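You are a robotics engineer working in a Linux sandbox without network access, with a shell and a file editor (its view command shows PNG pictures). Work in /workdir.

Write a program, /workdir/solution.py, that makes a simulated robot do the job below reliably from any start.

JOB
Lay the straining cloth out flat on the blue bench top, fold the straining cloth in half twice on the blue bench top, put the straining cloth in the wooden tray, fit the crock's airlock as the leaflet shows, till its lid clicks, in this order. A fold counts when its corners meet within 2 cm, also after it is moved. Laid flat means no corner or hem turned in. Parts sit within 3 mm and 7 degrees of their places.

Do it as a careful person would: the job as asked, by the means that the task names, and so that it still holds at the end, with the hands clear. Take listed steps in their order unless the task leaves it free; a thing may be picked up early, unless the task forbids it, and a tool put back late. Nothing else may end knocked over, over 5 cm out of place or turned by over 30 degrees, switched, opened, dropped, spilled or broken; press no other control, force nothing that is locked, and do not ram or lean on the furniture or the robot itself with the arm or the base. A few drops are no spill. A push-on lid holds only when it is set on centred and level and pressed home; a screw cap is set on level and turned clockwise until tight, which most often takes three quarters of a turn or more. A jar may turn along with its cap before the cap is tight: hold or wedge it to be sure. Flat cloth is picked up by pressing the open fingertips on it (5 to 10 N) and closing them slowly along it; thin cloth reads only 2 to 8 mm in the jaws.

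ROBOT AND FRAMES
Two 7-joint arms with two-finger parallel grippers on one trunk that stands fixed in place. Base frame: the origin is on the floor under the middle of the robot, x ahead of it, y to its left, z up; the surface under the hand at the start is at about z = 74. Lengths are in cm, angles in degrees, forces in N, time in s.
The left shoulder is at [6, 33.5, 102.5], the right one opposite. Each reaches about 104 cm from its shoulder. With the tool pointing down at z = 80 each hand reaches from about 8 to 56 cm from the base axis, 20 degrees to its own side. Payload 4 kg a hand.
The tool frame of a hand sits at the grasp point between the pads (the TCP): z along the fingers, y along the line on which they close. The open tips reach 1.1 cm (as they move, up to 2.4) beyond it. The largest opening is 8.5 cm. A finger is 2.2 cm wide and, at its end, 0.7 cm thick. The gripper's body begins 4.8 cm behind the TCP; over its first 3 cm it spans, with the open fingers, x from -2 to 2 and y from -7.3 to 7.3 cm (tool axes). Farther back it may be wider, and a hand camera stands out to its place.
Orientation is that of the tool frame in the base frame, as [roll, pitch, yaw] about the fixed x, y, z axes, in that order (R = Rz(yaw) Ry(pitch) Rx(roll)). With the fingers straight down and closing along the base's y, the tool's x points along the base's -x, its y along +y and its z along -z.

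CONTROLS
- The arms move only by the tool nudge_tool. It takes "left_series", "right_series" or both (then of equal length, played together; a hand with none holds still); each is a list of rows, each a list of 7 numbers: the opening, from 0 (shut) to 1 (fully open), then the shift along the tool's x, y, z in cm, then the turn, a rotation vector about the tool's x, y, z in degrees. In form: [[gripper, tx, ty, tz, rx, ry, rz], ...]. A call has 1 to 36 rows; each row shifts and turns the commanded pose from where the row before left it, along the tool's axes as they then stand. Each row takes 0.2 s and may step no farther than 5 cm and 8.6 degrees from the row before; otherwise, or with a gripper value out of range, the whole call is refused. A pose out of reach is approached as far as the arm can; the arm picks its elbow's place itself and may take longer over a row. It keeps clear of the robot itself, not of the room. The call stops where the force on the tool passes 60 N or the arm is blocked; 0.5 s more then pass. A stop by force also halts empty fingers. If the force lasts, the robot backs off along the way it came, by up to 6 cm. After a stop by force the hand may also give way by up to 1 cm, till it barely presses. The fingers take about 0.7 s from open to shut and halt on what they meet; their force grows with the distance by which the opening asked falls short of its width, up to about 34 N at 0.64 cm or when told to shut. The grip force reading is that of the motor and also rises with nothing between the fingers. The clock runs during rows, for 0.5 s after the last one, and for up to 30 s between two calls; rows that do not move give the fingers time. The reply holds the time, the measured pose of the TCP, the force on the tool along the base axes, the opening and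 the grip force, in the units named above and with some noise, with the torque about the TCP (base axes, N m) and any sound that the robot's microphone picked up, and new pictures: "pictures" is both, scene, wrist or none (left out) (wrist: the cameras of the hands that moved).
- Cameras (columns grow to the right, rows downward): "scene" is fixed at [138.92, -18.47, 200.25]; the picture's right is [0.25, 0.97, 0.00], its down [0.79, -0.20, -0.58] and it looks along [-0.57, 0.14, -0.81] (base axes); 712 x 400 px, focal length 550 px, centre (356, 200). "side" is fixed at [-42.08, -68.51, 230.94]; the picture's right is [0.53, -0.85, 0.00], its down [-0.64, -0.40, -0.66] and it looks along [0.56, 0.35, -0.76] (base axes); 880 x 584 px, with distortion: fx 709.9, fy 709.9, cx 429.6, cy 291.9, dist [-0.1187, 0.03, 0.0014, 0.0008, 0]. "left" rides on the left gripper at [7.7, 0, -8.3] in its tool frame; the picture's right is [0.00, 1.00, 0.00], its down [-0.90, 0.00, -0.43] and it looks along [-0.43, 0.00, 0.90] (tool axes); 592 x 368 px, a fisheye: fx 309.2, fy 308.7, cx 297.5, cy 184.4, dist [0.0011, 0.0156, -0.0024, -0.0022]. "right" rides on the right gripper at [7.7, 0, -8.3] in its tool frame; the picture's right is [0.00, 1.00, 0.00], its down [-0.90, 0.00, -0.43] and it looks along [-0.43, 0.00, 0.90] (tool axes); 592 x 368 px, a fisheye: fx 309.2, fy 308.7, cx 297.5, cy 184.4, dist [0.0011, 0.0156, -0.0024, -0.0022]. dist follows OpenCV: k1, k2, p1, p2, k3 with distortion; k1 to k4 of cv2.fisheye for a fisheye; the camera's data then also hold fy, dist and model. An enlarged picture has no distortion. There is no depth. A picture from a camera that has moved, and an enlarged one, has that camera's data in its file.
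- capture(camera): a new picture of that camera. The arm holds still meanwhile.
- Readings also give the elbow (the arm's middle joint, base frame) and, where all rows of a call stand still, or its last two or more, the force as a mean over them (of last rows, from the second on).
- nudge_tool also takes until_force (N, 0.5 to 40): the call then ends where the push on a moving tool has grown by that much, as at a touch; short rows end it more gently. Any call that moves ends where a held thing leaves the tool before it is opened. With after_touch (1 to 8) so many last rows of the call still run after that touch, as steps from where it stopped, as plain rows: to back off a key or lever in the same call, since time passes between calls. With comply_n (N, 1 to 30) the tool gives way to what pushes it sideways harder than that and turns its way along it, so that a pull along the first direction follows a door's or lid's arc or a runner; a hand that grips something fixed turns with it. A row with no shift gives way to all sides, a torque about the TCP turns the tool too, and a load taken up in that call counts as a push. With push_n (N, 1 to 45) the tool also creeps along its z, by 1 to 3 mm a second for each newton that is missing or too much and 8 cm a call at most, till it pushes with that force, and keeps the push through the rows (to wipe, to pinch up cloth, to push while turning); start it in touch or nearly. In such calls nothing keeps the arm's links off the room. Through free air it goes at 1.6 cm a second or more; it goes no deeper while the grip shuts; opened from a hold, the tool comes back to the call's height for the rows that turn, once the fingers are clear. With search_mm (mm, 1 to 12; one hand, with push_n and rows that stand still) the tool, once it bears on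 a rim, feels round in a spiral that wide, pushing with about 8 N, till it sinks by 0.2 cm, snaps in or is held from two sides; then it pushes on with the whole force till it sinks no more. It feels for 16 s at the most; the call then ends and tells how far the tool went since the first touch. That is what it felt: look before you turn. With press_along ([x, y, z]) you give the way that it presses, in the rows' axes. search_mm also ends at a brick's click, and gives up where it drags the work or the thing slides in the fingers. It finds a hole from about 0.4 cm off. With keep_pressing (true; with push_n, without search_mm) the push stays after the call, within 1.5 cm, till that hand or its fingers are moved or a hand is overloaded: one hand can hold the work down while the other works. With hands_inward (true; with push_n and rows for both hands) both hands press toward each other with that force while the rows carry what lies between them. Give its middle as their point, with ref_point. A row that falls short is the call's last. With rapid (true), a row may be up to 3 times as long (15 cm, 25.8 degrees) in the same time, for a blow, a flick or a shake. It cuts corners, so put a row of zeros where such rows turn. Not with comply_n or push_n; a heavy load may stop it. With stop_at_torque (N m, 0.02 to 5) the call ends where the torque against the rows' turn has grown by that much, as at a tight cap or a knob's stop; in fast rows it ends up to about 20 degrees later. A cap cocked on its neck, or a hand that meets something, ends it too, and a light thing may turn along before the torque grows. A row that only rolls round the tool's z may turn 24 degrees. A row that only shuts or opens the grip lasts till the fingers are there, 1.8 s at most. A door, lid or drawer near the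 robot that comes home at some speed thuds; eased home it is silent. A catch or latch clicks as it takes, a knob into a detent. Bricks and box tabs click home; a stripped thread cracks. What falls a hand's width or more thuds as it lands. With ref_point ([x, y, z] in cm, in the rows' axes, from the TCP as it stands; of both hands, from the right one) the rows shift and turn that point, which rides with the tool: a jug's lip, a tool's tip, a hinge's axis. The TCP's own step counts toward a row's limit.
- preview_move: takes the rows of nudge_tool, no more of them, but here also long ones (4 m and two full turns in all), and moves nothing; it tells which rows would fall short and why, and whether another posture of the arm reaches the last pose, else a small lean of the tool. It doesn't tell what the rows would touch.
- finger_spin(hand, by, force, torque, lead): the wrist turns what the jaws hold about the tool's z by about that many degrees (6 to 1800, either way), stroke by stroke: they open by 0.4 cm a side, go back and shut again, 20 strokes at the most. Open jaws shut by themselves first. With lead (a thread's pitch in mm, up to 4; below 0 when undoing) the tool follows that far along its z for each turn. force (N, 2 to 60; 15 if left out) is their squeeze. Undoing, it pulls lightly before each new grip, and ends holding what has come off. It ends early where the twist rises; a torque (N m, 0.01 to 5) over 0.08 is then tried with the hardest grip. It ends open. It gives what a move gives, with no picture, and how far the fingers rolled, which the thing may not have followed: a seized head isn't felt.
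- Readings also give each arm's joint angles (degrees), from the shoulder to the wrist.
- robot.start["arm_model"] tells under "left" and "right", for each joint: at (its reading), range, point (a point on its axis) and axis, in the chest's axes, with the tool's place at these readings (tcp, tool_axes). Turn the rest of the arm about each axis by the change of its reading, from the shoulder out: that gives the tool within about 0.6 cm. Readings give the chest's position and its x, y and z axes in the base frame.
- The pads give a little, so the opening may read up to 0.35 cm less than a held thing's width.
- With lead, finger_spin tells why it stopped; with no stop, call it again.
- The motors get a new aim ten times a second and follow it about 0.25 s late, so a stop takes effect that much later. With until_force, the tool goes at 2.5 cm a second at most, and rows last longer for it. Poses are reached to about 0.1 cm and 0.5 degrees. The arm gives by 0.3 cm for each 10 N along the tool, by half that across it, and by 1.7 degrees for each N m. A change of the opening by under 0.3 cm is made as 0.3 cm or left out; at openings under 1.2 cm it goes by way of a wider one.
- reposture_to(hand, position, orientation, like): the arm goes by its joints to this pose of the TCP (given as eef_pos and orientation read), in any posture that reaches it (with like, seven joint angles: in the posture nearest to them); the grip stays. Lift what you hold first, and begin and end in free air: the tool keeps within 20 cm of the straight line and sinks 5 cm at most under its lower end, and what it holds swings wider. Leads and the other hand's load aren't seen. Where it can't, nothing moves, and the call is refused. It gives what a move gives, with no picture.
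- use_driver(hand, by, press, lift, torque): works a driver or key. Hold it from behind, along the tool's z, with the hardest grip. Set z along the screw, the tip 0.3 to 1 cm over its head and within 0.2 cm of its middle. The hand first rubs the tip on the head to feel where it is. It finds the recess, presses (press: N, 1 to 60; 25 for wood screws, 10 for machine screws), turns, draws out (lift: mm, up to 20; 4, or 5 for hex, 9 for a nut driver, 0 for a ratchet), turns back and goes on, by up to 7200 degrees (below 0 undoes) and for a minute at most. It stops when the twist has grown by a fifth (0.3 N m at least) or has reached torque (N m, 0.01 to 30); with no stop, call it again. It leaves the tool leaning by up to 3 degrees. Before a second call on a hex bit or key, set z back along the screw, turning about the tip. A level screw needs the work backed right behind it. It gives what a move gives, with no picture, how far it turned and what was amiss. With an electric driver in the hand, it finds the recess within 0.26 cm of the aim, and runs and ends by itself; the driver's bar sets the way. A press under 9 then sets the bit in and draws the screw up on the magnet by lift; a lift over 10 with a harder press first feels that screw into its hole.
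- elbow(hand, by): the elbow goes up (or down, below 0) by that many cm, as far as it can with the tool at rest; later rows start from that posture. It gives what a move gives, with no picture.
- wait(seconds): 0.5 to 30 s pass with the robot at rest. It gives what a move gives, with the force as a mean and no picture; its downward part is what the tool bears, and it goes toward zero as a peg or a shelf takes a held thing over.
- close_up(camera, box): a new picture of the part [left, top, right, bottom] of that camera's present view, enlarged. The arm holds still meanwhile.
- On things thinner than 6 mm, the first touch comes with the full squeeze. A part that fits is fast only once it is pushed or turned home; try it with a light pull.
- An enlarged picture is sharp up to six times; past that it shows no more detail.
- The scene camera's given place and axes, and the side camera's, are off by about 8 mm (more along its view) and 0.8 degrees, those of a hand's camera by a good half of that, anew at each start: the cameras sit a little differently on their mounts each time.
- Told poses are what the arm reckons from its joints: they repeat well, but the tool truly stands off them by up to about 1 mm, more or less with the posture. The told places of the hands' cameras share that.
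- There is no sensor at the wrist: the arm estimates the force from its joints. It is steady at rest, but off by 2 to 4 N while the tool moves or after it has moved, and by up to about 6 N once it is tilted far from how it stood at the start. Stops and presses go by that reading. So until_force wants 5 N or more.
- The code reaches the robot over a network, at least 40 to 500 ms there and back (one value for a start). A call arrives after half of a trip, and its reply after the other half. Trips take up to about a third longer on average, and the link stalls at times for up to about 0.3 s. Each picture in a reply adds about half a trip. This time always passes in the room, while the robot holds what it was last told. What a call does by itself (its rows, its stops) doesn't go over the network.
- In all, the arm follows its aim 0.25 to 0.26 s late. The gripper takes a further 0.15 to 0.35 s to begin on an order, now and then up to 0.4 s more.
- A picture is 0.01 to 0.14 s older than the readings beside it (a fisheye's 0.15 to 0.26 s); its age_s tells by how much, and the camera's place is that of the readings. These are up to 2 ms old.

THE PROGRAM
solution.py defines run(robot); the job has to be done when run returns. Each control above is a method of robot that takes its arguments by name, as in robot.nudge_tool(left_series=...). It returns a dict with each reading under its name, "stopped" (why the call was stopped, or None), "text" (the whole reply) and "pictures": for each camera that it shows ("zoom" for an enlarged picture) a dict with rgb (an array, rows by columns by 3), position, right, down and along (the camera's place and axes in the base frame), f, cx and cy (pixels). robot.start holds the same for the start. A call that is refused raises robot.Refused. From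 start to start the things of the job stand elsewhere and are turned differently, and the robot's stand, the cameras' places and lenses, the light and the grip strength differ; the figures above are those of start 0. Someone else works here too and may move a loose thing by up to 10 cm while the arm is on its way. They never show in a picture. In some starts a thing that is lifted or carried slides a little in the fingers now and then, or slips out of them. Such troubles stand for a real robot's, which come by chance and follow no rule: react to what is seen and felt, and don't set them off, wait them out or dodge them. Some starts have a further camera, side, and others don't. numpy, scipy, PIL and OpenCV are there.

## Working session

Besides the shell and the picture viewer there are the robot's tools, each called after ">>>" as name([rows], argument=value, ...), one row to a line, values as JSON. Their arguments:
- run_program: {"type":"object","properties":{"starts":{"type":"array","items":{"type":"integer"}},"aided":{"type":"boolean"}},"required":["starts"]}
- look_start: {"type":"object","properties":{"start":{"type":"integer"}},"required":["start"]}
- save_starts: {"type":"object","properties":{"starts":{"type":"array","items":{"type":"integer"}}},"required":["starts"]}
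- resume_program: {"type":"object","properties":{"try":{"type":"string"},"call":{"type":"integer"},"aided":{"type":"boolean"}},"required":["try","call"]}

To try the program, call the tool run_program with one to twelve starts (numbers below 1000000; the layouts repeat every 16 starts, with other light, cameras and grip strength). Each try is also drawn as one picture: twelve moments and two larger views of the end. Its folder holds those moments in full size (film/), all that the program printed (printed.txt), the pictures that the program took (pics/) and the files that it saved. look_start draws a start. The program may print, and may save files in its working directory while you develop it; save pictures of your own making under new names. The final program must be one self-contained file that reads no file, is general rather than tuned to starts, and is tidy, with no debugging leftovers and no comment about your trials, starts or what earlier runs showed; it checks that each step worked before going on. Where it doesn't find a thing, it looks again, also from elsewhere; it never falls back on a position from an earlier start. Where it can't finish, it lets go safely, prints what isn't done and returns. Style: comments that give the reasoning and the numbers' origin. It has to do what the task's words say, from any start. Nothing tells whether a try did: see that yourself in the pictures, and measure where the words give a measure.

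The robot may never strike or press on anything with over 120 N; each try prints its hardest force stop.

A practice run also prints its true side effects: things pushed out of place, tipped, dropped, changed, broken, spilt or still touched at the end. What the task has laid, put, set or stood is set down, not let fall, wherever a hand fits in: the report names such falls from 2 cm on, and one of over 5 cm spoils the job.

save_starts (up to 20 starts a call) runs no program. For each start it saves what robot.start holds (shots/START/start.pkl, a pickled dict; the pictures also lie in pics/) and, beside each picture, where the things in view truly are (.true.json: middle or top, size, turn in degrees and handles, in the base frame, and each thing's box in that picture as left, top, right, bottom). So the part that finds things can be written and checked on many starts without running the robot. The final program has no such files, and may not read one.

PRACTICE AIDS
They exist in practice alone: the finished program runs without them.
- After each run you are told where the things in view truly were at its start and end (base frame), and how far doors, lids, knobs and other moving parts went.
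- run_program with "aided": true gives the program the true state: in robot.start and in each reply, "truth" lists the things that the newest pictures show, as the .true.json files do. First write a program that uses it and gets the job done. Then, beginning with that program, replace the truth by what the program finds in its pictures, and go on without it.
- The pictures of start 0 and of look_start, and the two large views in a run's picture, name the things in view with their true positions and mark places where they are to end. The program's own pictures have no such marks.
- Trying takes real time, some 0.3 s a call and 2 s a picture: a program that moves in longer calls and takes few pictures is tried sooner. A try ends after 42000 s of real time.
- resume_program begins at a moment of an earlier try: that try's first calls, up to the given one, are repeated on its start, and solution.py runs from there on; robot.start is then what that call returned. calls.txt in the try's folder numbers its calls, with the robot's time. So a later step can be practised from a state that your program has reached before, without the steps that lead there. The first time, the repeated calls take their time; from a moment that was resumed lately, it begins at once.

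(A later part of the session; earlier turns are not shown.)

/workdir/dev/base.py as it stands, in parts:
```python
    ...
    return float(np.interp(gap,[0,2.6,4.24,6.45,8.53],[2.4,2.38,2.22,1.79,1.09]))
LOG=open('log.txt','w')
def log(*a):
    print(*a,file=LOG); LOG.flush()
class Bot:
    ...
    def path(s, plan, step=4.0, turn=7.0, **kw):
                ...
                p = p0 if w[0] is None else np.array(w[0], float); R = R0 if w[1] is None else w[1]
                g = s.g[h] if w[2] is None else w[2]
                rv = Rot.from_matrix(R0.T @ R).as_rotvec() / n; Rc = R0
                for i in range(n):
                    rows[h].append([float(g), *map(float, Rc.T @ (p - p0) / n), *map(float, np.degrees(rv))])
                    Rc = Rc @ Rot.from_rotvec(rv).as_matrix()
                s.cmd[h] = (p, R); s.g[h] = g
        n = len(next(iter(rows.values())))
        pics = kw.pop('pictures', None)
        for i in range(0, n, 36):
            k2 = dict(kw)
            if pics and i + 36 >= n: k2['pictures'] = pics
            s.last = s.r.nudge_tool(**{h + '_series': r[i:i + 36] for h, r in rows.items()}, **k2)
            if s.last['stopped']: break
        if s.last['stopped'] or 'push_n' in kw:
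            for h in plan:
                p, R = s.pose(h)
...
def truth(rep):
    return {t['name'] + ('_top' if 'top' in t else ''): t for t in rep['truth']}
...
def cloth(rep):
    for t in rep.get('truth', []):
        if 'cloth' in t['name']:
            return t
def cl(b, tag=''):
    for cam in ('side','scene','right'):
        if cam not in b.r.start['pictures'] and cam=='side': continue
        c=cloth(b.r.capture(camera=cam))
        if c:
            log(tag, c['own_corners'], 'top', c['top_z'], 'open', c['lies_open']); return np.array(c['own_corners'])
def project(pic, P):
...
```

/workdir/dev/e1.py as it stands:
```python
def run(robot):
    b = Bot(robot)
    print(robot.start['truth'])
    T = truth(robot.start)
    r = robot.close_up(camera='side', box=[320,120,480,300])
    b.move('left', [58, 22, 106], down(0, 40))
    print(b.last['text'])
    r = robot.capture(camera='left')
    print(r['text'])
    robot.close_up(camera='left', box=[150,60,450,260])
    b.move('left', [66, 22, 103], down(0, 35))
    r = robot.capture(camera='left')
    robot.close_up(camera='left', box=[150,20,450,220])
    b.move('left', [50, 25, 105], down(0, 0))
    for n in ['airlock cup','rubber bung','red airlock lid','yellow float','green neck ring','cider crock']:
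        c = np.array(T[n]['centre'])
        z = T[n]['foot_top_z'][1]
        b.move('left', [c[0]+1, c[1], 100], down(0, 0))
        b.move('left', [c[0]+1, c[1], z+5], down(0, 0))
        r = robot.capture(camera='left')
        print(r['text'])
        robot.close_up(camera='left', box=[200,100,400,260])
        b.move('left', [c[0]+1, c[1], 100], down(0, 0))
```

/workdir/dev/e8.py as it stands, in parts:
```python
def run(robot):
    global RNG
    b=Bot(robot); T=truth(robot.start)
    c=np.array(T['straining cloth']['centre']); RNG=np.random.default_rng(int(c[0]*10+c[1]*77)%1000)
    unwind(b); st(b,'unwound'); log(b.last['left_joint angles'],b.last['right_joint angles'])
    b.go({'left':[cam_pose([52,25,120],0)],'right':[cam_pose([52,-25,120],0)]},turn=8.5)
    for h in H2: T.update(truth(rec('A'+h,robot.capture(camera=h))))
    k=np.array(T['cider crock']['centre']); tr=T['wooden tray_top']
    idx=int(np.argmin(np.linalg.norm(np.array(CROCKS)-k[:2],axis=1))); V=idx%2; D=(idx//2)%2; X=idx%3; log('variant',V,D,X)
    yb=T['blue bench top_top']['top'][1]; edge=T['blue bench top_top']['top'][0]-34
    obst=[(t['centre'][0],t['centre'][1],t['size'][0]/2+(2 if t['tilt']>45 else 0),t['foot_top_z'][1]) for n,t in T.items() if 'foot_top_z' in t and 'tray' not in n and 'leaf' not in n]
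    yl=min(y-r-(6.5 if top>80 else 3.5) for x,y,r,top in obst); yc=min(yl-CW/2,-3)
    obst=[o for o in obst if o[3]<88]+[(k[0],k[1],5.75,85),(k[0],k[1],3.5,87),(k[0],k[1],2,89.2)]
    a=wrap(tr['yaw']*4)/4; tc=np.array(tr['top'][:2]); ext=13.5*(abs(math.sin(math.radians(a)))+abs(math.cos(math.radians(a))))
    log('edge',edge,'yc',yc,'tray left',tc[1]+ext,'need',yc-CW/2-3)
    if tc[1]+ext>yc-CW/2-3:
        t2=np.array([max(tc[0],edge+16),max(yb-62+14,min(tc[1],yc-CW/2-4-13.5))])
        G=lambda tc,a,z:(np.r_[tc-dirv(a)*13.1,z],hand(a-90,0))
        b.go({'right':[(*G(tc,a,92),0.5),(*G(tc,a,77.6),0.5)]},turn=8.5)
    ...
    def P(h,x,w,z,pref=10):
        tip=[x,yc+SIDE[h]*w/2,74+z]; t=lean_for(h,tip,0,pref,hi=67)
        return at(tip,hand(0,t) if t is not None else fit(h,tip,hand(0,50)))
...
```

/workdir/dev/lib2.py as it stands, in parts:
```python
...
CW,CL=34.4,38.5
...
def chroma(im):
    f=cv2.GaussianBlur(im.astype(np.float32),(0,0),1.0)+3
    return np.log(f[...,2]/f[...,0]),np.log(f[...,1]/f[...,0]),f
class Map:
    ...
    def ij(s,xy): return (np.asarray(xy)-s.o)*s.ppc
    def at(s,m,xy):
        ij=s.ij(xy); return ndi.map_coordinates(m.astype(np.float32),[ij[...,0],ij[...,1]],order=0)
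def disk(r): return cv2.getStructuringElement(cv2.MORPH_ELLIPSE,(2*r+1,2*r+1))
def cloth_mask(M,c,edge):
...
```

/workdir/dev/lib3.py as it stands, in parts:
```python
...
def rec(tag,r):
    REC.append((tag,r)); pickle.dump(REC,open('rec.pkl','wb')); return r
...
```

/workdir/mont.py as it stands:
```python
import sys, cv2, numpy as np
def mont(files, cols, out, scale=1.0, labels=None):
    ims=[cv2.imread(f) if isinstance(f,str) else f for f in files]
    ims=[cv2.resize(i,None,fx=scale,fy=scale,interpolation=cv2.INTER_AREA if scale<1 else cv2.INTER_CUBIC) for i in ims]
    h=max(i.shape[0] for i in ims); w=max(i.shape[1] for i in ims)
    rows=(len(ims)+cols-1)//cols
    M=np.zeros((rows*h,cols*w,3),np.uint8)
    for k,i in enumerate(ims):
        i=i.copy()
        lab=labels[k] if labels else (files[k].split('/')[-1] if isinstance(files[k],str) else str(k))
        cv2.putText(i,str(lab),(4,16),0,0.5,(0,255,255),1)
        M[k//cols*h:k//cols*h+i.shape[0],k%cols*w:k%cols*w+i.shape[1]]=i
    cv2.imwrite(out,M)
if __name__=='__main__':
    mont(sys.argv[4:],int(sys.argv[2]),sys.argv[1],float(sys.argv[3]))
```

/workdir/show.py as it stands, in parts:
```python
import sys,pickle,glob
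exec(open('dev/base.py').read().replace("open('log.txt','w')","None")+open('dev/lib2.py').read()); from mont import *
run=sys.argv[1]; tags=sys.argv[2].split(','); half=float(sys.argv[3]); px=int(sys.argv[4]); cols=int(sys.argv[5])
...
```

View /workdir/v/a.png

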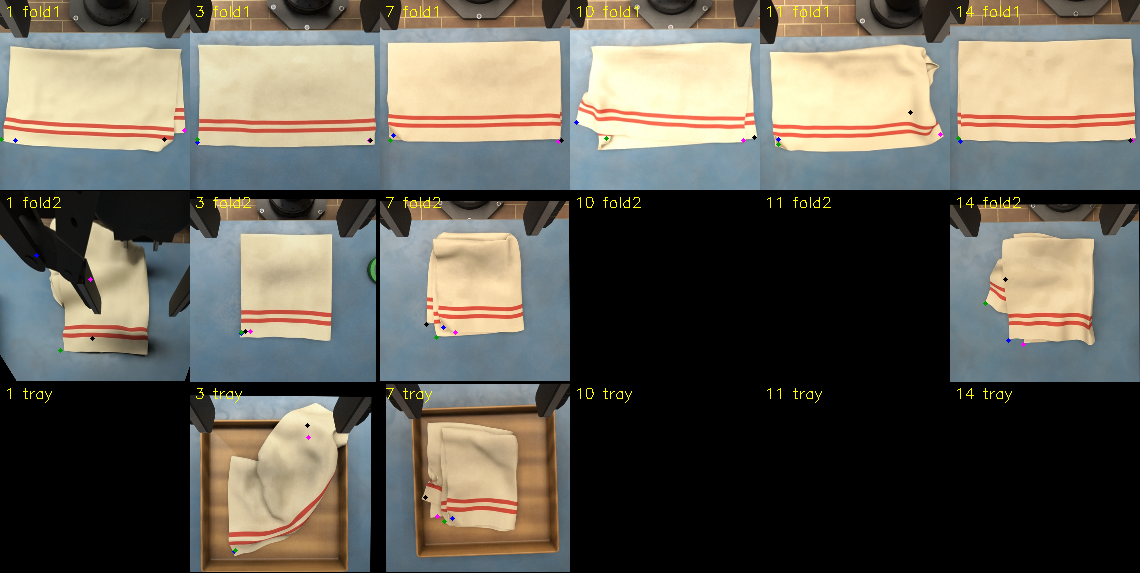

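```bash
cd /workdir; grep -h OFF runs/011_*/log.txt | awk '{ if ($0 !~ /\[0\.[0-9]+, 0\.[0-9]+\]/ || $0 ~ /True/) print }' | cut -c1-110 | sort | uniq -c | sort -rn | head -14; grep -h -B3 -A1 "stopped" runs/011_start2/log.txt | grep -v spread | cut -c1-170 | tail -8; python3 - <<'E'
import pickle,sys
exec(open('dev/base.py').read().replace("open('log.txt','w')","None")+open('dev/lib2.py').read()); from mont import *
R=dict(pickle.load(open('runs/006_start3/rec.pkl','rb')))
print({k:(v if k!='rgb' else v.shape) for k,v in R['Aleft']['pictures']['left'].items()})
print({k:(v if k!='rgb' else v.shape) for k,v in R['heap']['pictures']['zoom'].items()})
ims=[]
for h,c in (('left',(60,28)),('right',(60,-22))):
    for v in 'ABC': ims.append(Map(R[v+h]['pictures'][h],c,34,74,ppc=5).im[:,:,::-1])
mont(ims,3,'v/a.png')
E
```

```text
      1 OFF 2 {'left': [46.27, 175.49], 'right': [19.06, 23.85]} None True
      1 OFF 2 {'left': [31.98, 92.33]} None True
      1 OFF 2 {'left': [3.29, 0.25], 'right': [1.32, 0.22]} None True
      1 OFF 2 {'left': [1.8, 0.32], 'right': [7.06, 0.51]} None True
      1 OFF 1 {'left': [7.18, 7.1], 'right': [4.19, 9.95]} stopped in row 1 (left hand): the arm was blocked (hand on 
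      1 OFF 1 {'left': [5.74, 0.3], 'right': [2.74, 0.28]} None True
      1 OFF 1 {'left': [46.42, 175.98], 'right': [19.83, 24.85]} None True
      1 OFF 1 {'left': [31.98, 92.33]} None True
      1 OFF 1 {'left': [3.65, 0.22], 'right': [7.34, 0.19]} None True
      1 OFF 1 {'left': [3.17, 2.83]} stopped in row 13 (left hand): the arm was blocked (upper arm on something outsid
      1 OFF 1 {'left': [18.92, 14.82], 'right': [15.02, 14.69]} stopped in row 1 (left hand): the arm was blocked (han
      1 OFF 1 {'left': [12.1, 13.37], 'right': [8.61, 10.72]} stopped in row 1 (left hand): the arm was blocked (hand 
      1 OFF 1 {'left': [1.54, 4.21], 'right': [2.33, 4.03]} stopped in row 1 (right hand): the arm was blocked (hand o
      1 OFF 0 {'left': [9.4, 0.16], 'right': [8.04, 0.24]} None True
slid r t 123.3 [70.07, -19.17, 76.95] [179, -16, 7] F [3.3, 3.0, 0.0] gap 0.0 30.7 stopped in row 33 (right hand): the force on the tool passed
OFF 0 {'left': [4.84, 5.86], 'right': [1.87, 5.79]} None False
--
up l t 151.5 [44.85, -10.62, 77.17] [-179, -15, 49] F [-0.1, 0.0, -0.1] gap 0.0 34.2 
up r t 151.5 [47.28, -30.68, 79.19] [-180, -16, -43] F [0.5, 4.0, -0.1] gap 0.21 42.7 
OFF 0 {'left': [50.48, 49.24], 'right': [27.97, 43.83]} None True
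OFF 1 {'left': [3.17, 2.83]} stopped in row 13 (left hand): the arm was blocked (upper arm on something outside); the commanded pose is now the measured one False
LOOK pass3 t 163.5 [[41.8, -8.9, 74.1], [44.4, -32.8, 74.1], [70.8, -20.0, 74.1], [77.5, -3.6, 74.5]] top 76.5 open 0.62
{'position': array([ 44.65,  24.01, 120.26]), 'right': array([-0.2595,  0.9658, -0.0019]), 'down': array([0.8696, 0.2345, 0.4345]), 'along': array([ 0.4201,  0.1111, -0.9007]), 'f': 309.2, 'cx': 297.5, 'cy': 184.4, 'fy': 308.7, 'dist': array([ 0.0011,  0.0156, -0.0024, -0.0022]), 'model': 'fisheye', 'age_s': 0.203, 'rgb': (368, 592, 3)}
{'position': array([ 53.26,  -0.59, 114.23]), 'right': array([ 0.1789,  0.9839, -0.0012]), 'down': array([ 0.8863, -0.1606,  0.4345]), 'along': array([ 0.4272, -0.0787, -0.9007]), 'f': 478.9, 'cx': 305.1, 'cy': 433.5, 'age_s': 0.208, 'rgb': (592, 592, 3)}
```

View /workdir/v/a.png

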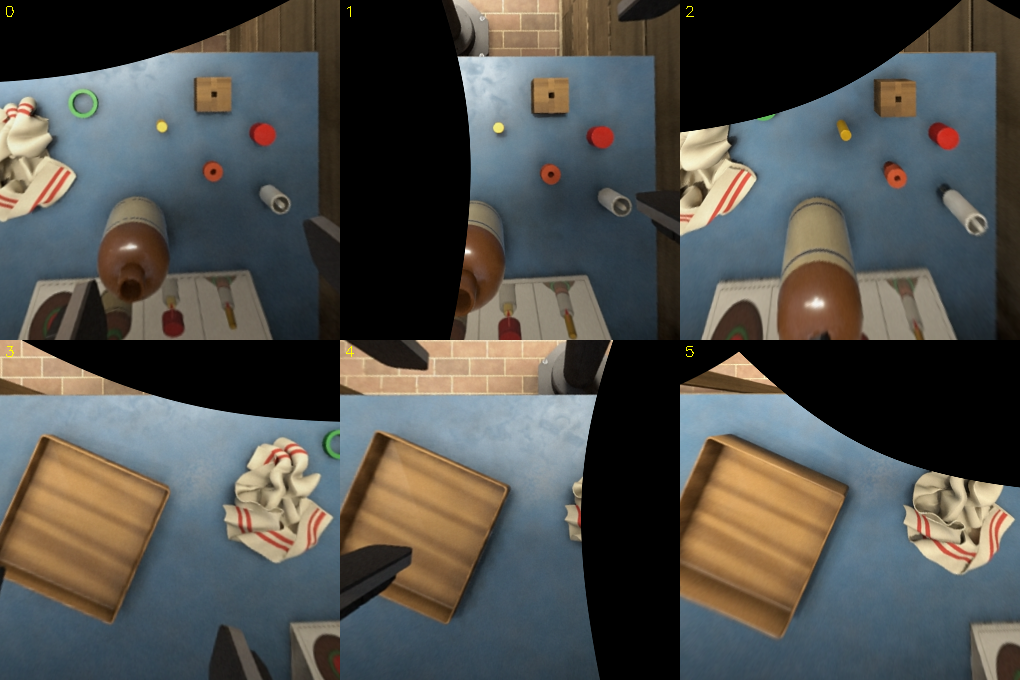

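```bash
cd /workdir; cat > dev/cal.py <<'E'
from scipy.optimize import least_squares
def corrected(pic,fix):
    q=dict(pic); A=np.c_[pic['right'],pic['down'],pic['along']]
    q['position']=pic['position']+A@fix[:3]
    q['right'],q['down'],q['along']=(A@Rot.from_rotvec(fix[3:],degrees=True).as_matrix()).T
    return q
def axes(pic): return np.c_[pic['right'],pic['down'],pic['along']]
def texture(im):
    f=np.log(cv2.GaussianBlur(im.astype(np.float32),(0,0),0.8)+12); g=f[...,0]*0.5+f[...,1]*0.5
    return np.clip(128+110*(g-cv2.GaussianBlur(g,(0,0),10)),0,255).astype(np.uint8)
def usable(pic,M):
    m=np.full(pic['rgb'].shape,255,np.uint8); m[235:,90:230]=0; m[235:,365:505]=0; m[310:]=0
    q=dict(pic,rgb=m); return cv2.erode(Map(q,M.o+M.im.shape[0]/M.ppc/2,M.im.shape[0]/M.ppc/2,75,M.ppc).im[...,0],disk(9))>250
def calibrate(pics,c,half=32,ppc=7):
    maps=[Map(p,c,half,75,ppc) for p in pics]; G=[texture(M.im) for M in maps]; ok=[usable(p,M) for p,M in zip(pics,maps)]
    tracks=[]; lk=dict(winSize=(15,15),maxLevel=3)
    for i in range(len(pics)):
        p0=cv2.goodFeaturesToTrack(G[i],120,0.02,8,mask=ok[i].astype(np.uint8),blockSize=7)
        D=np.full((len(p0),len(pics),3),np.nan)
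        for j,pic in enumerate(pics):
            p1,s1,_=cv2.calcOpticalFlowPyrLK(G[i],G[j],p0,None,**lk); p2,s2,_=cv2.calcOpticalFlowPyrLK(G[j],G[i],p1,None,**lk)
            xy=maps[j].xy(p1[:,0,::-1]); good=(s1&s2).ravel().astype(bool)&(np.linalg.norm(p2-p0,axis=2).ravel()<0.4)&(maps[j].at(ok[j],xy)>0)
            d=(np.c_[xy,np.full(len(xy),75.)]-pic['position'])@axes(pic); D[good,j]=(d/np.linalg.norm(d,axis=1)[:,None])[good]
        tracks.append(D)
    D=np.concatenate(tracks); seen=~np.isnan(D[...,0]); D=np.nan_to_num(D)[seen.sum(1)>=2]; seen=seen[seen.sum(1)>=2]
    def miss(fix):
        Q=[corrected(p,fix) for p in pics]; O=np.array([q['position'] for q in Q]); U=np.einsum('vab,nvb->nva',np.array([axes(q) for q in Q]),D)
        N=(np.eye(3)-U[...,None]*U[...,None,:])*seen[...,None,None]
        A=N.sum(1); r=np.einsum('nvab,vb->na',N,O); A[:,2,2]+=1e-4; r[:,2]+=1e-4*75
        X=np.linalg.solve(A,r[...,None])[...,0]
        return np.einsum('nvab,nvb->nva',N,X[:,None]-O[None]),X
    fix=np.zeros(6)
    for scale in (0.5,0.2,0.08,0.05,0.04):
        e=np.linalg.norm(miss(fix)[0],axis=2).max(1); w=1/(1+(e/scale)**2)
        fix=least_squares(lambda f:np.r_[(miss(f)[0]*w[:,None,None]).ravel()/0.15,f/0.4],fix).x
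    e,X=miss(fix); e=np.linalg.norm(e,axis=2).max(1)
    return fix,int((e<0.06).sum()),len(e),X[e<0.06]
E
cat > t2.py <<'E'
import pickle,glob,time
exec(open('dev/base.py').read().replace("open('log.txt','w')","None")+open('dev/lib2.py').read()+open('dev/cal.py').read()); from mont import *
def err(pic,t):
    c=np.array(t['centre']); r=t['size'][0]/2; z0,z1=t['foot_top_z']
    M=Map(pic,c,7,c[2],20); br,gr,f=chroma(M.im); ref=np.median(br)
    own=br[135:145,135:145].mean() if 'ring' not in t['name'] else br[140,140+47]
    lab,n=ndi.label(ndi.binary_fill_holes(br<(ref+own)/2)); 
    if lab[140,140]==0 or (M.im.max(2)==0).any(): return None
    m=lab==lab[140,140]; a=np.linspace(0,6.28,60); P=np.array([[c[0]+r*np.cos(k),c[1]+r*np.sin(k),z] for k in a for z in (z0,z1)])
    O=pic['position']; P=O+(P-O)*((c[2]-O[2])/(P[:,2:]-O[2])); h=cv2.convexHull(P[:,:2].astype(np.float32)); mo=cv2.moments(h)
    if abs(m.sum()/400/mo['m00']-1)>0.3: return None
    return M.xy(np.argwhere(m).mean(0))-[mo['m10']/mo['m00'],mo['m01']/mo['m00']]
for d in sorted(glob.glob('runs/006_*')):
    R=dict(pickle.load(open(d+'/rec.pkl','rb'))); T={}
    for r in R.values():
        if 'truth' in r and 'zoom' not in r['pictures']: T.update(truth(r))
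    yb=T['blue bench top_top']['top'][1]; pics=[R[v+'left']['pictures']['left'] for v in 'ABC']; t0=time.time()
    fix,n,m,X=calibrate(pics,(62,yb+32)); out=[]
    for f in (np.zeros(6),fix):
        E=[err(corrected(p,f),T[k]) for p in pics for k in ('red airlock lid','green neck ring') if k in T]; E=np.array([e for e in E if e is not None]); out.append(np.linalg.norm(E,axis=1).round(2).tolist())
    print(d[9:],fix.round(2),n,m,'%.1fs'%(time.time()-t0),*out)
E
python3 t2.py
```

```text
start0 [-0.25  0.02  0.12 -0.05 -0.11 -0.09] 38 62 0.3s [0.56, 0.41, 0.68, 0.59, 0.89] [0.17, 0.29, 0.19, 0.44, 0.21, 0.46]
start1 [ 0.11 -0.01 -0.25  0.1   0.03 -0.04] 32 71 0.3s [0.44, 0.28, 0.26, 0.43, 0.39] [0.22, 0.08, 0.24, 0.22, 0.2]
start12 [-0.12 -0.01 -0.01  0.   -0.06 -0.01] 36 59 0.3s [0.39, 0.32, 0.38, 0.32, 0.39, 0.31] [0.24, 0.16, 0.22, 0.19, 0.27, 0.16]
start14 [-0.2  -0.08  0.11  0.13 -0.06 -0.04] 27 57 0.3s [0.46, 0.61, 0.25, 0.35, 0.6] [0.21, 0.27, 0.26, 0.17, 0.29]
start2 [ 0.07 -0.31 -0.3   0.22  0.3  -0.03] 39 61 0.3s [0.57, 0.49, 0.33, 0.63, 0.82] [0.29, 0.16, 0.32, 0.2, 0.3]
start3 [-0.11  0.47  0.   -0.41  0.11 -0.12] 28 73 0.3s [0.82, 0.79, 1.01] [0.1, 0.15, 0.2]
start4 [ 0.16 -0.01  0.08 -0.04  0.07  0.04] 20 32 0.2s [0.13, 0.37, 0.48, 0.17] [0.18, 0.11, 0.28, 0.07]
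start5 [ 0.04 -0.1   0.33  0.08  0.    0.09] 16 48 0.2s [0.39, 0.26] [0.27, 0.21]
start6 [ 0.    0.03 -0.09 -0.08  0.09  0.03] 16 60 0.3s [0.17] [0.08]
start7 [-0.1  -0.04 -0.02  0.08 -0.03 -0.02] 31 134 0.3s [0.44, 0.29, 0.41, 0.2, 0.53] [0.24, 0.21, 0.26, 0.17, 0.29]
start8 [ 0.09  0.02  0.08  0.05  0.17 -0.06] 43 70 0.3s [0.73, 0.38, 0.86, 0.74] [0.56, 0.14, 0.56, 0.6]
start9 [-0.05 -0.2  -0.12  0.15 -0.12  0.03] 44 76 0.3s [0.38, 0.4, 0.63, 0.4, 0.51] [0.29, 0.26, 0.3, 0.22, 0.2]
```

```bash
cd /workdir; python3 mont.py v/a.png 5 0.5 $(ls runs/002_start0/pics/*zoom.png)
```

```text
(no output)
```

View /workdir/v/a.png

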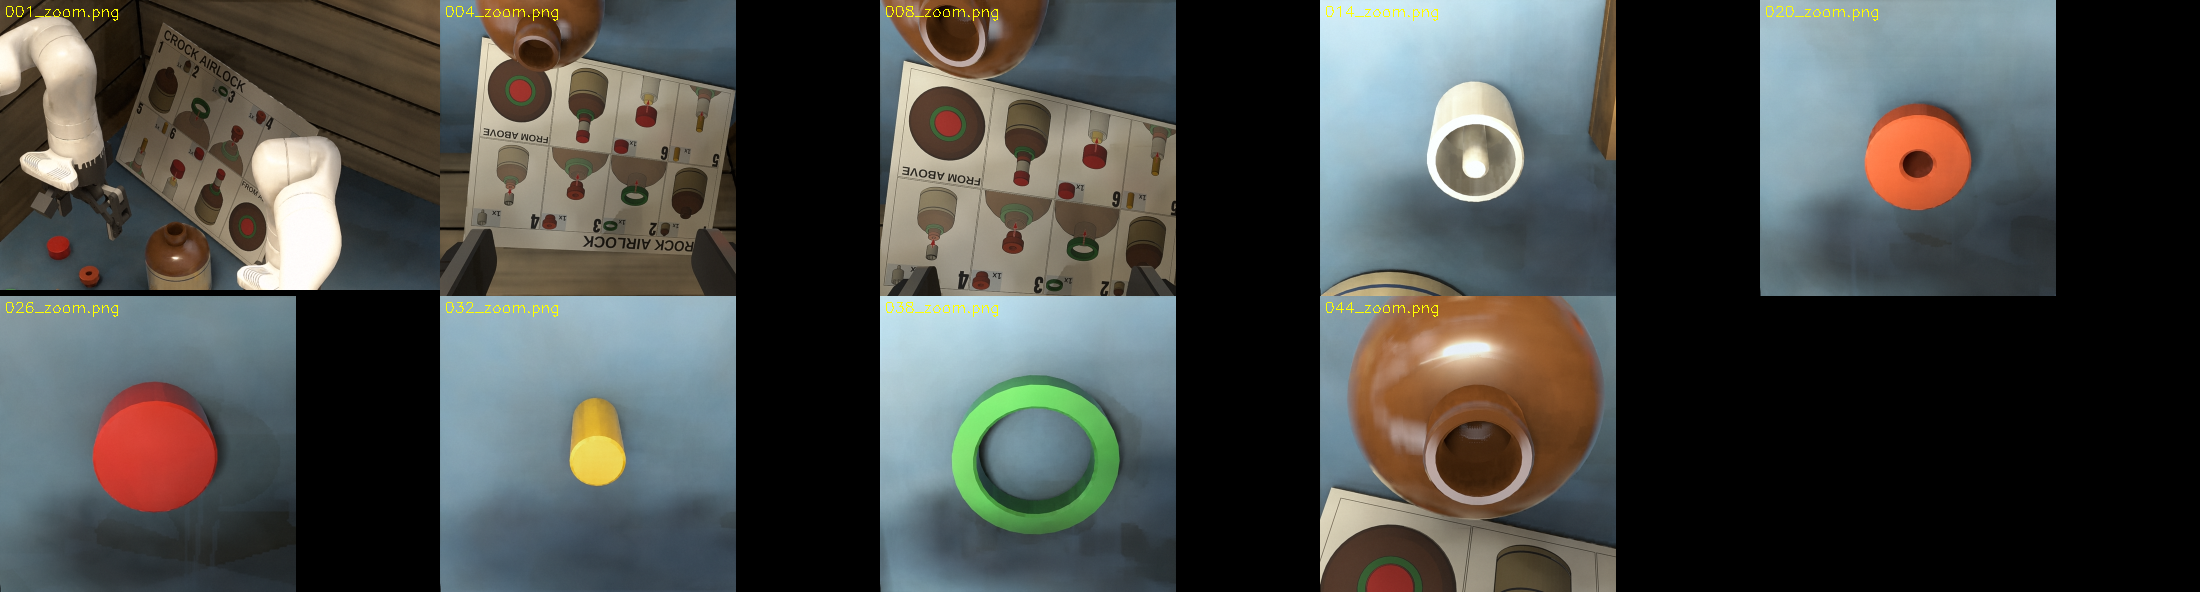

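```bash
cd /workdir; python3 - <<'E'
import cv2,numpy as np
a=cv2.rotate(cv2.imread('runs/002_start0/pics/004_zoom.png'),cv2.ROTATE_180)[60:520]; b=cv2.imread('runs/005_start2/pics/024_zoom.png')[150:310,470:592]
a=cv2.resize(a,None,fx=1.6,fy=1.6,interpolation=cv2.INTER_CUBIC); b=cv2.resize(b,None,fx=3,fy=3,interpolation=cv2.INTER_CUBIC)
M=np.zeros((a.shape[0],a.shape[1]+b.shape[1],3),np.uint8); M[:,:a.shape[1]]=a; M[:b.shape[0],a.shape[1]:]=b; cv2.imwrite('v/a.png',M)
E
grep -h -o '{"name": "airlock cup"[^}]*}' shots/2/pics/*.true.json shots/7/pics/*.true.json | sort -u | cut -c1-220 | head -4; cat runs/002_start0/printed.txt | tail -5 | cut -c1-300
```

```text
{"name": "airlock cup", "centre": [50.2, 14.8, 75.7], "size": [3.4, 3.4, 7.0], "yaw": 83.0, "tilt": 90, "foot_top_z": [73.4, 78.1], "box": [227, 187, 252, 203]}
{"name": "airlock cup", "centre": [50.2, 14.8, 75.7], "size": [3.4, 3.4, 7.0], "yaw": 83.0, "tilt": 90, "foot_top_z": [73.4, 78.1], "box": [234, 86, 264, 143]}
{"name": "airlock cup", "centre": [50.2, 14.8, 75.7], "size": [3.4, 3.4, 7.0], "yaw": 83.0, "tilt": 90, "foot_top_z": [73.4, 78.1], "box": [309, 291, 332, 306]}
{"name": "airlock cup", "centre": [50.2, 14.8, 75.7], "size": [3.4, 3.4, 7.0], "yaw": 83.0, "tilt": 90, "foot_top_z": [73.4, 78.1], "box": [467, 129, 493, 171]}
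taken
taken
taken
taken
taken
```

View /workdir/v/a.png

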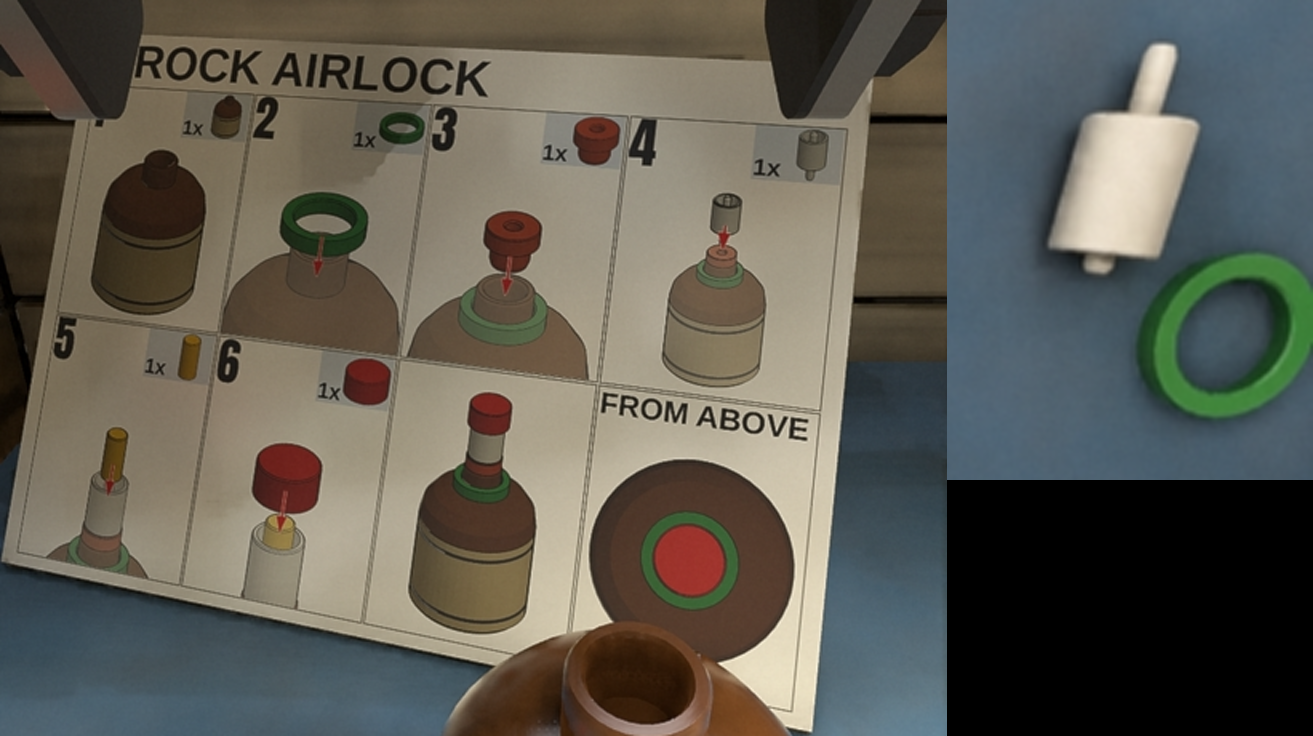

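```bash
cd /workdir; cat > dev/sheet.py <<'E'
def hems(M,m,red):
    """the two stripes, longest first: (length, [(end, along, toward hem, corner)] left end first)"""
    from scipy.cluster.hierarchy import linkage,fcluster
    P=M.xy(np.argwhere(red[::2,::2])*2); Z=linkage(P,'single')
    lab=fcluster(Z,max(4.5,Z[-1,2]-0.01),'distance'); res=[]
    rim=M.xy(max(cv2.findContours(m.astype(np.uint8),cv2.RETR_EXTERNAL,cv2.CHAIN_APPROX_NONE)[0],key=len)[:,0,::-1]); mid=M.xy(np.argwhere(m).mean(0))
    for k in set(lab):
        Q=P[lab==k]
        if len(Q)<15: continue
        D=np.linalg.norm(Q[:,None]-Q[None],axis=2); i,j=np.unravel_index(D.argmax(),D.shape); e=[]
        for q in (i,j):
            near=Q[D[q]<7]; u=np.linalg.svd(near-near.mean(0))[2][0]; u=u*np.sign(u@(Q[q]-near.mean(0))+1e-6)
            s=(near-Q[q])@u; a=near[s>s.max()-1.5].mean(0); a=a+u*((near-a)@u).max()
            n=np.array([-u[1],u[0]]); n=n*np.sign(n@(Q.mean(0)-mid)+1e-6)
            c=rim[np.linalg.norm(rim-a-2*n,axis=1)<max(5.5,np.linalg.norm(rim-a-2*n,axis=1).min()+0.5)]
            e.append((a,u,n,c[((c-a)@(u+n)).argmax()]))
        res.append((D[i,j],sorted(e,key=lambda p:-p[0][1])))
    return sorted(res,key=lambda r:-r[0])
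def blemish(e):
    """how far a corner is from where a clean one lies: 4.5 cm beyond the middle of the stripes' end"""
    a,u,n,c=e; return np.linalg.norm(c-a-4.5*n)
E
cat > t3.py <<'E'
import pickle,glob,time,sys
exec(open('dev/base.py').read().replace("open('log.txt','w')","None")+open('dev/lib2.py').read()+open('dev/sheet.py').read()); from mont import *
ims=[];labs=[]
for d in sorted(glob.glob('runs/011_*')):
    R=pickle.load(open(d+'/rec.pkl','rb')); T={}
    for _,r in R[:2]: T.update(truth(r))
    edge=T['blue bench top_top']['top'][0]-34
    for tag,r in R:
        if not tag.startswith('pass') or cloth(r)['lies_open']<0.55: continue
        t=cloth(r); M=Map(r['pictures']['zoom'],t['centre'],27); m,red=cloth_mask(M,t['centre'],edge); H=hems(M,m,red)
        im=M.im[:,:,::-1].copy(); cv2.drawContours(im,cv2.findContours(m.astype(np.uint8),0,1)[0],-1,(0,160,0),2); C=np.array(t['own_corners'])[:,:2]; s=''
        for q in C: cv2.circle(im,M.ij(q)[::-1].astype(int),7,(255,0,255),-1)
        for L,E in H:
            s+=' L%.1f'%L
            for e in E:
                cv2.circle(im,M.ij(e[3])[::-1].astype(int),12,(0,0,0),3); s+=' (%.1f|%.1f)'%(blemish(e),np.linalg.norm(C-e[3],axis=1).min())
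        print(d[14:],tag,t['lies_open'],'%.2f'%(m.sum()/100/CW/CL),s); ims.append(im); labs.append(d[14:]+tag)
mont(ims,8,'v/a.png',0.35,labs)
E
python3 t3.py; python3 - <<'E'
import json,glob,collections
S=collections.defaultdict(set)
for i in range(16):
    for f in glob.glob('shots/%d/pics/*.true.json'%i):
        for t in json.load(open(f))['things']:
            if 'size' in t and 'centre' in t: S[t['name']].add((tuple(t['size']),t['tilt']))
            if 'leaf' in t['name']: S['L'].add((i,*t['centre'][:2],t['yaw']))
print({k:sorted(v) for k,v in S.items()})
E
```

```text
1 pass1 0.78 0.78  L33.1 (0.9|0.9) (0.8|0.7) L31.0 (3.3|2.5) (3.5|1.4)
1 pass2 0.98 0.96  L33.5 (2.8|1.1) (1.0|0.2) L33.2 (1.3|1.2) (2.4|2.4)
10 pass1 0.75 0.79  L31.3 (0.6|0.3) (1.4|1.1) L21.3 (3.6|9.0) (1.7|0.4)
10 pass2 0.72 0.75  L31.6 (0.6|0.3) (1.1|0.7) L21.3 (4.0|9.1) (0.9|0.1)
10 pass3 0.87 0.86  L32.9 (1.1|0.3) (0.9|0.1) L30.8 (3.5|2.7) (4.4|2.7)
11 pass1 0.69 0.72  L29.8 (4.3|2.1) (4.5|1.8) L27.3 (0.7|0.6) (0.6|0.5)
11 pass2 0.83 0.82  L33.6 (0.7|0.6) (1.0|0.7) L27.0 (3.5|1.1) (2.7|0.9)
11 pass3 0.88 0.91  L31.5 (1.2|0.6) (1.2|1.5) L30.8 (0.8|3.6) (1.0|0.6)
14 pass1 0.97 1.01  L34.9 (1.2|0.8) (1.0|0.6) L32.2 (0.4|0.9) (1.1|0.8)
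2 pass1 0.79 0.83  L28.0 (0.9|0.6) (0.7|6.8) L25.6 (0.8|0.6) (2.8|3.8)
2 pass2 0.59 0.62  L25.1 (0.6|1.3) (1.0|0.4) L19.5 (0.6|0.6) (1.3|10.9)
2 pass3 0.62 0.64  L26.6 (0.8|2.5) (2.3|0.5) L19.4 (0.6|0.6) (1.4|10.8)
3 pass1 0.76 0.79  L31.1 (2.6|7.0) (2.5|1.1) L30.9 (0.8|0.4) (0.6|3.6)
3 pass2 0.9 0.89  L34.1 (0.8|0.4) (0.6|0.7) L29.5 (3.4|2.4) (1.2|2.5)
3 pass3 1.0 1.04  L34.8 (1.6|1.1) (2.3|2.0) L34.0 (0.8|0.6) (0.7|0.4)
5 pass1 0.69 0.70  L28.6 (0.8|1.2) (0.7|4.0) L26.2 (2.7|2.3) (7.0|5.0)
5 pass2 0.69 0.68  L26.7 (1.2|1.1) (1.2|0.8) L23.3 (1.3|1.0) (3.3|9.8)
7 pass1 0.69 0.70  L31.3 (0.9|1.1) (0.7|0.4) L28.8 (1.7|7.6) (4.6|1.6)
7 pass2 0.93 0.90  L34.1 (1.0|1.2) (0.8|0.7) L30.9 (2.2|1.3) (3.0|0.5)
7 pass3 1.0 1.02  L34.2 (0.9|0.7) (1.0|0.3) L33.8 (0.7|0.6) (1.0|0.6)
8 pass1 0.82 0.86  L30.6 (0.7|0.5) (3.6|1.1) L30.0 (0.9|0.5) (1.7|5.6)
8 pass2 0.83 0.87  L31.6 (0.7|0.5) (2.5|1.7) L29.1 (0.7|0.8) (1.0|5.3)
{'cider crock': [((11.5, 11.5, 15.2), 0)], 'green neck ring': [((5.5, 5.5, 1.1), 0)], 'rubber bung': [((3.5, 3.5, 2.8), 0)], 'airlock cup': [((3.4, 3.4, 7.0), 0), ((3.4, 3.4, 7.0), 90)], 'yellow float': [((1.8, 1.8, 4.0), 0)], 'red airlock lid': [((4.1, 4.1, 2.2), 0)], 'drilled block': [((6.4, 6.4, 3.0), 0)], 'wooden tray': [((26.0, 27.0, 3.5), 0)]}
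```

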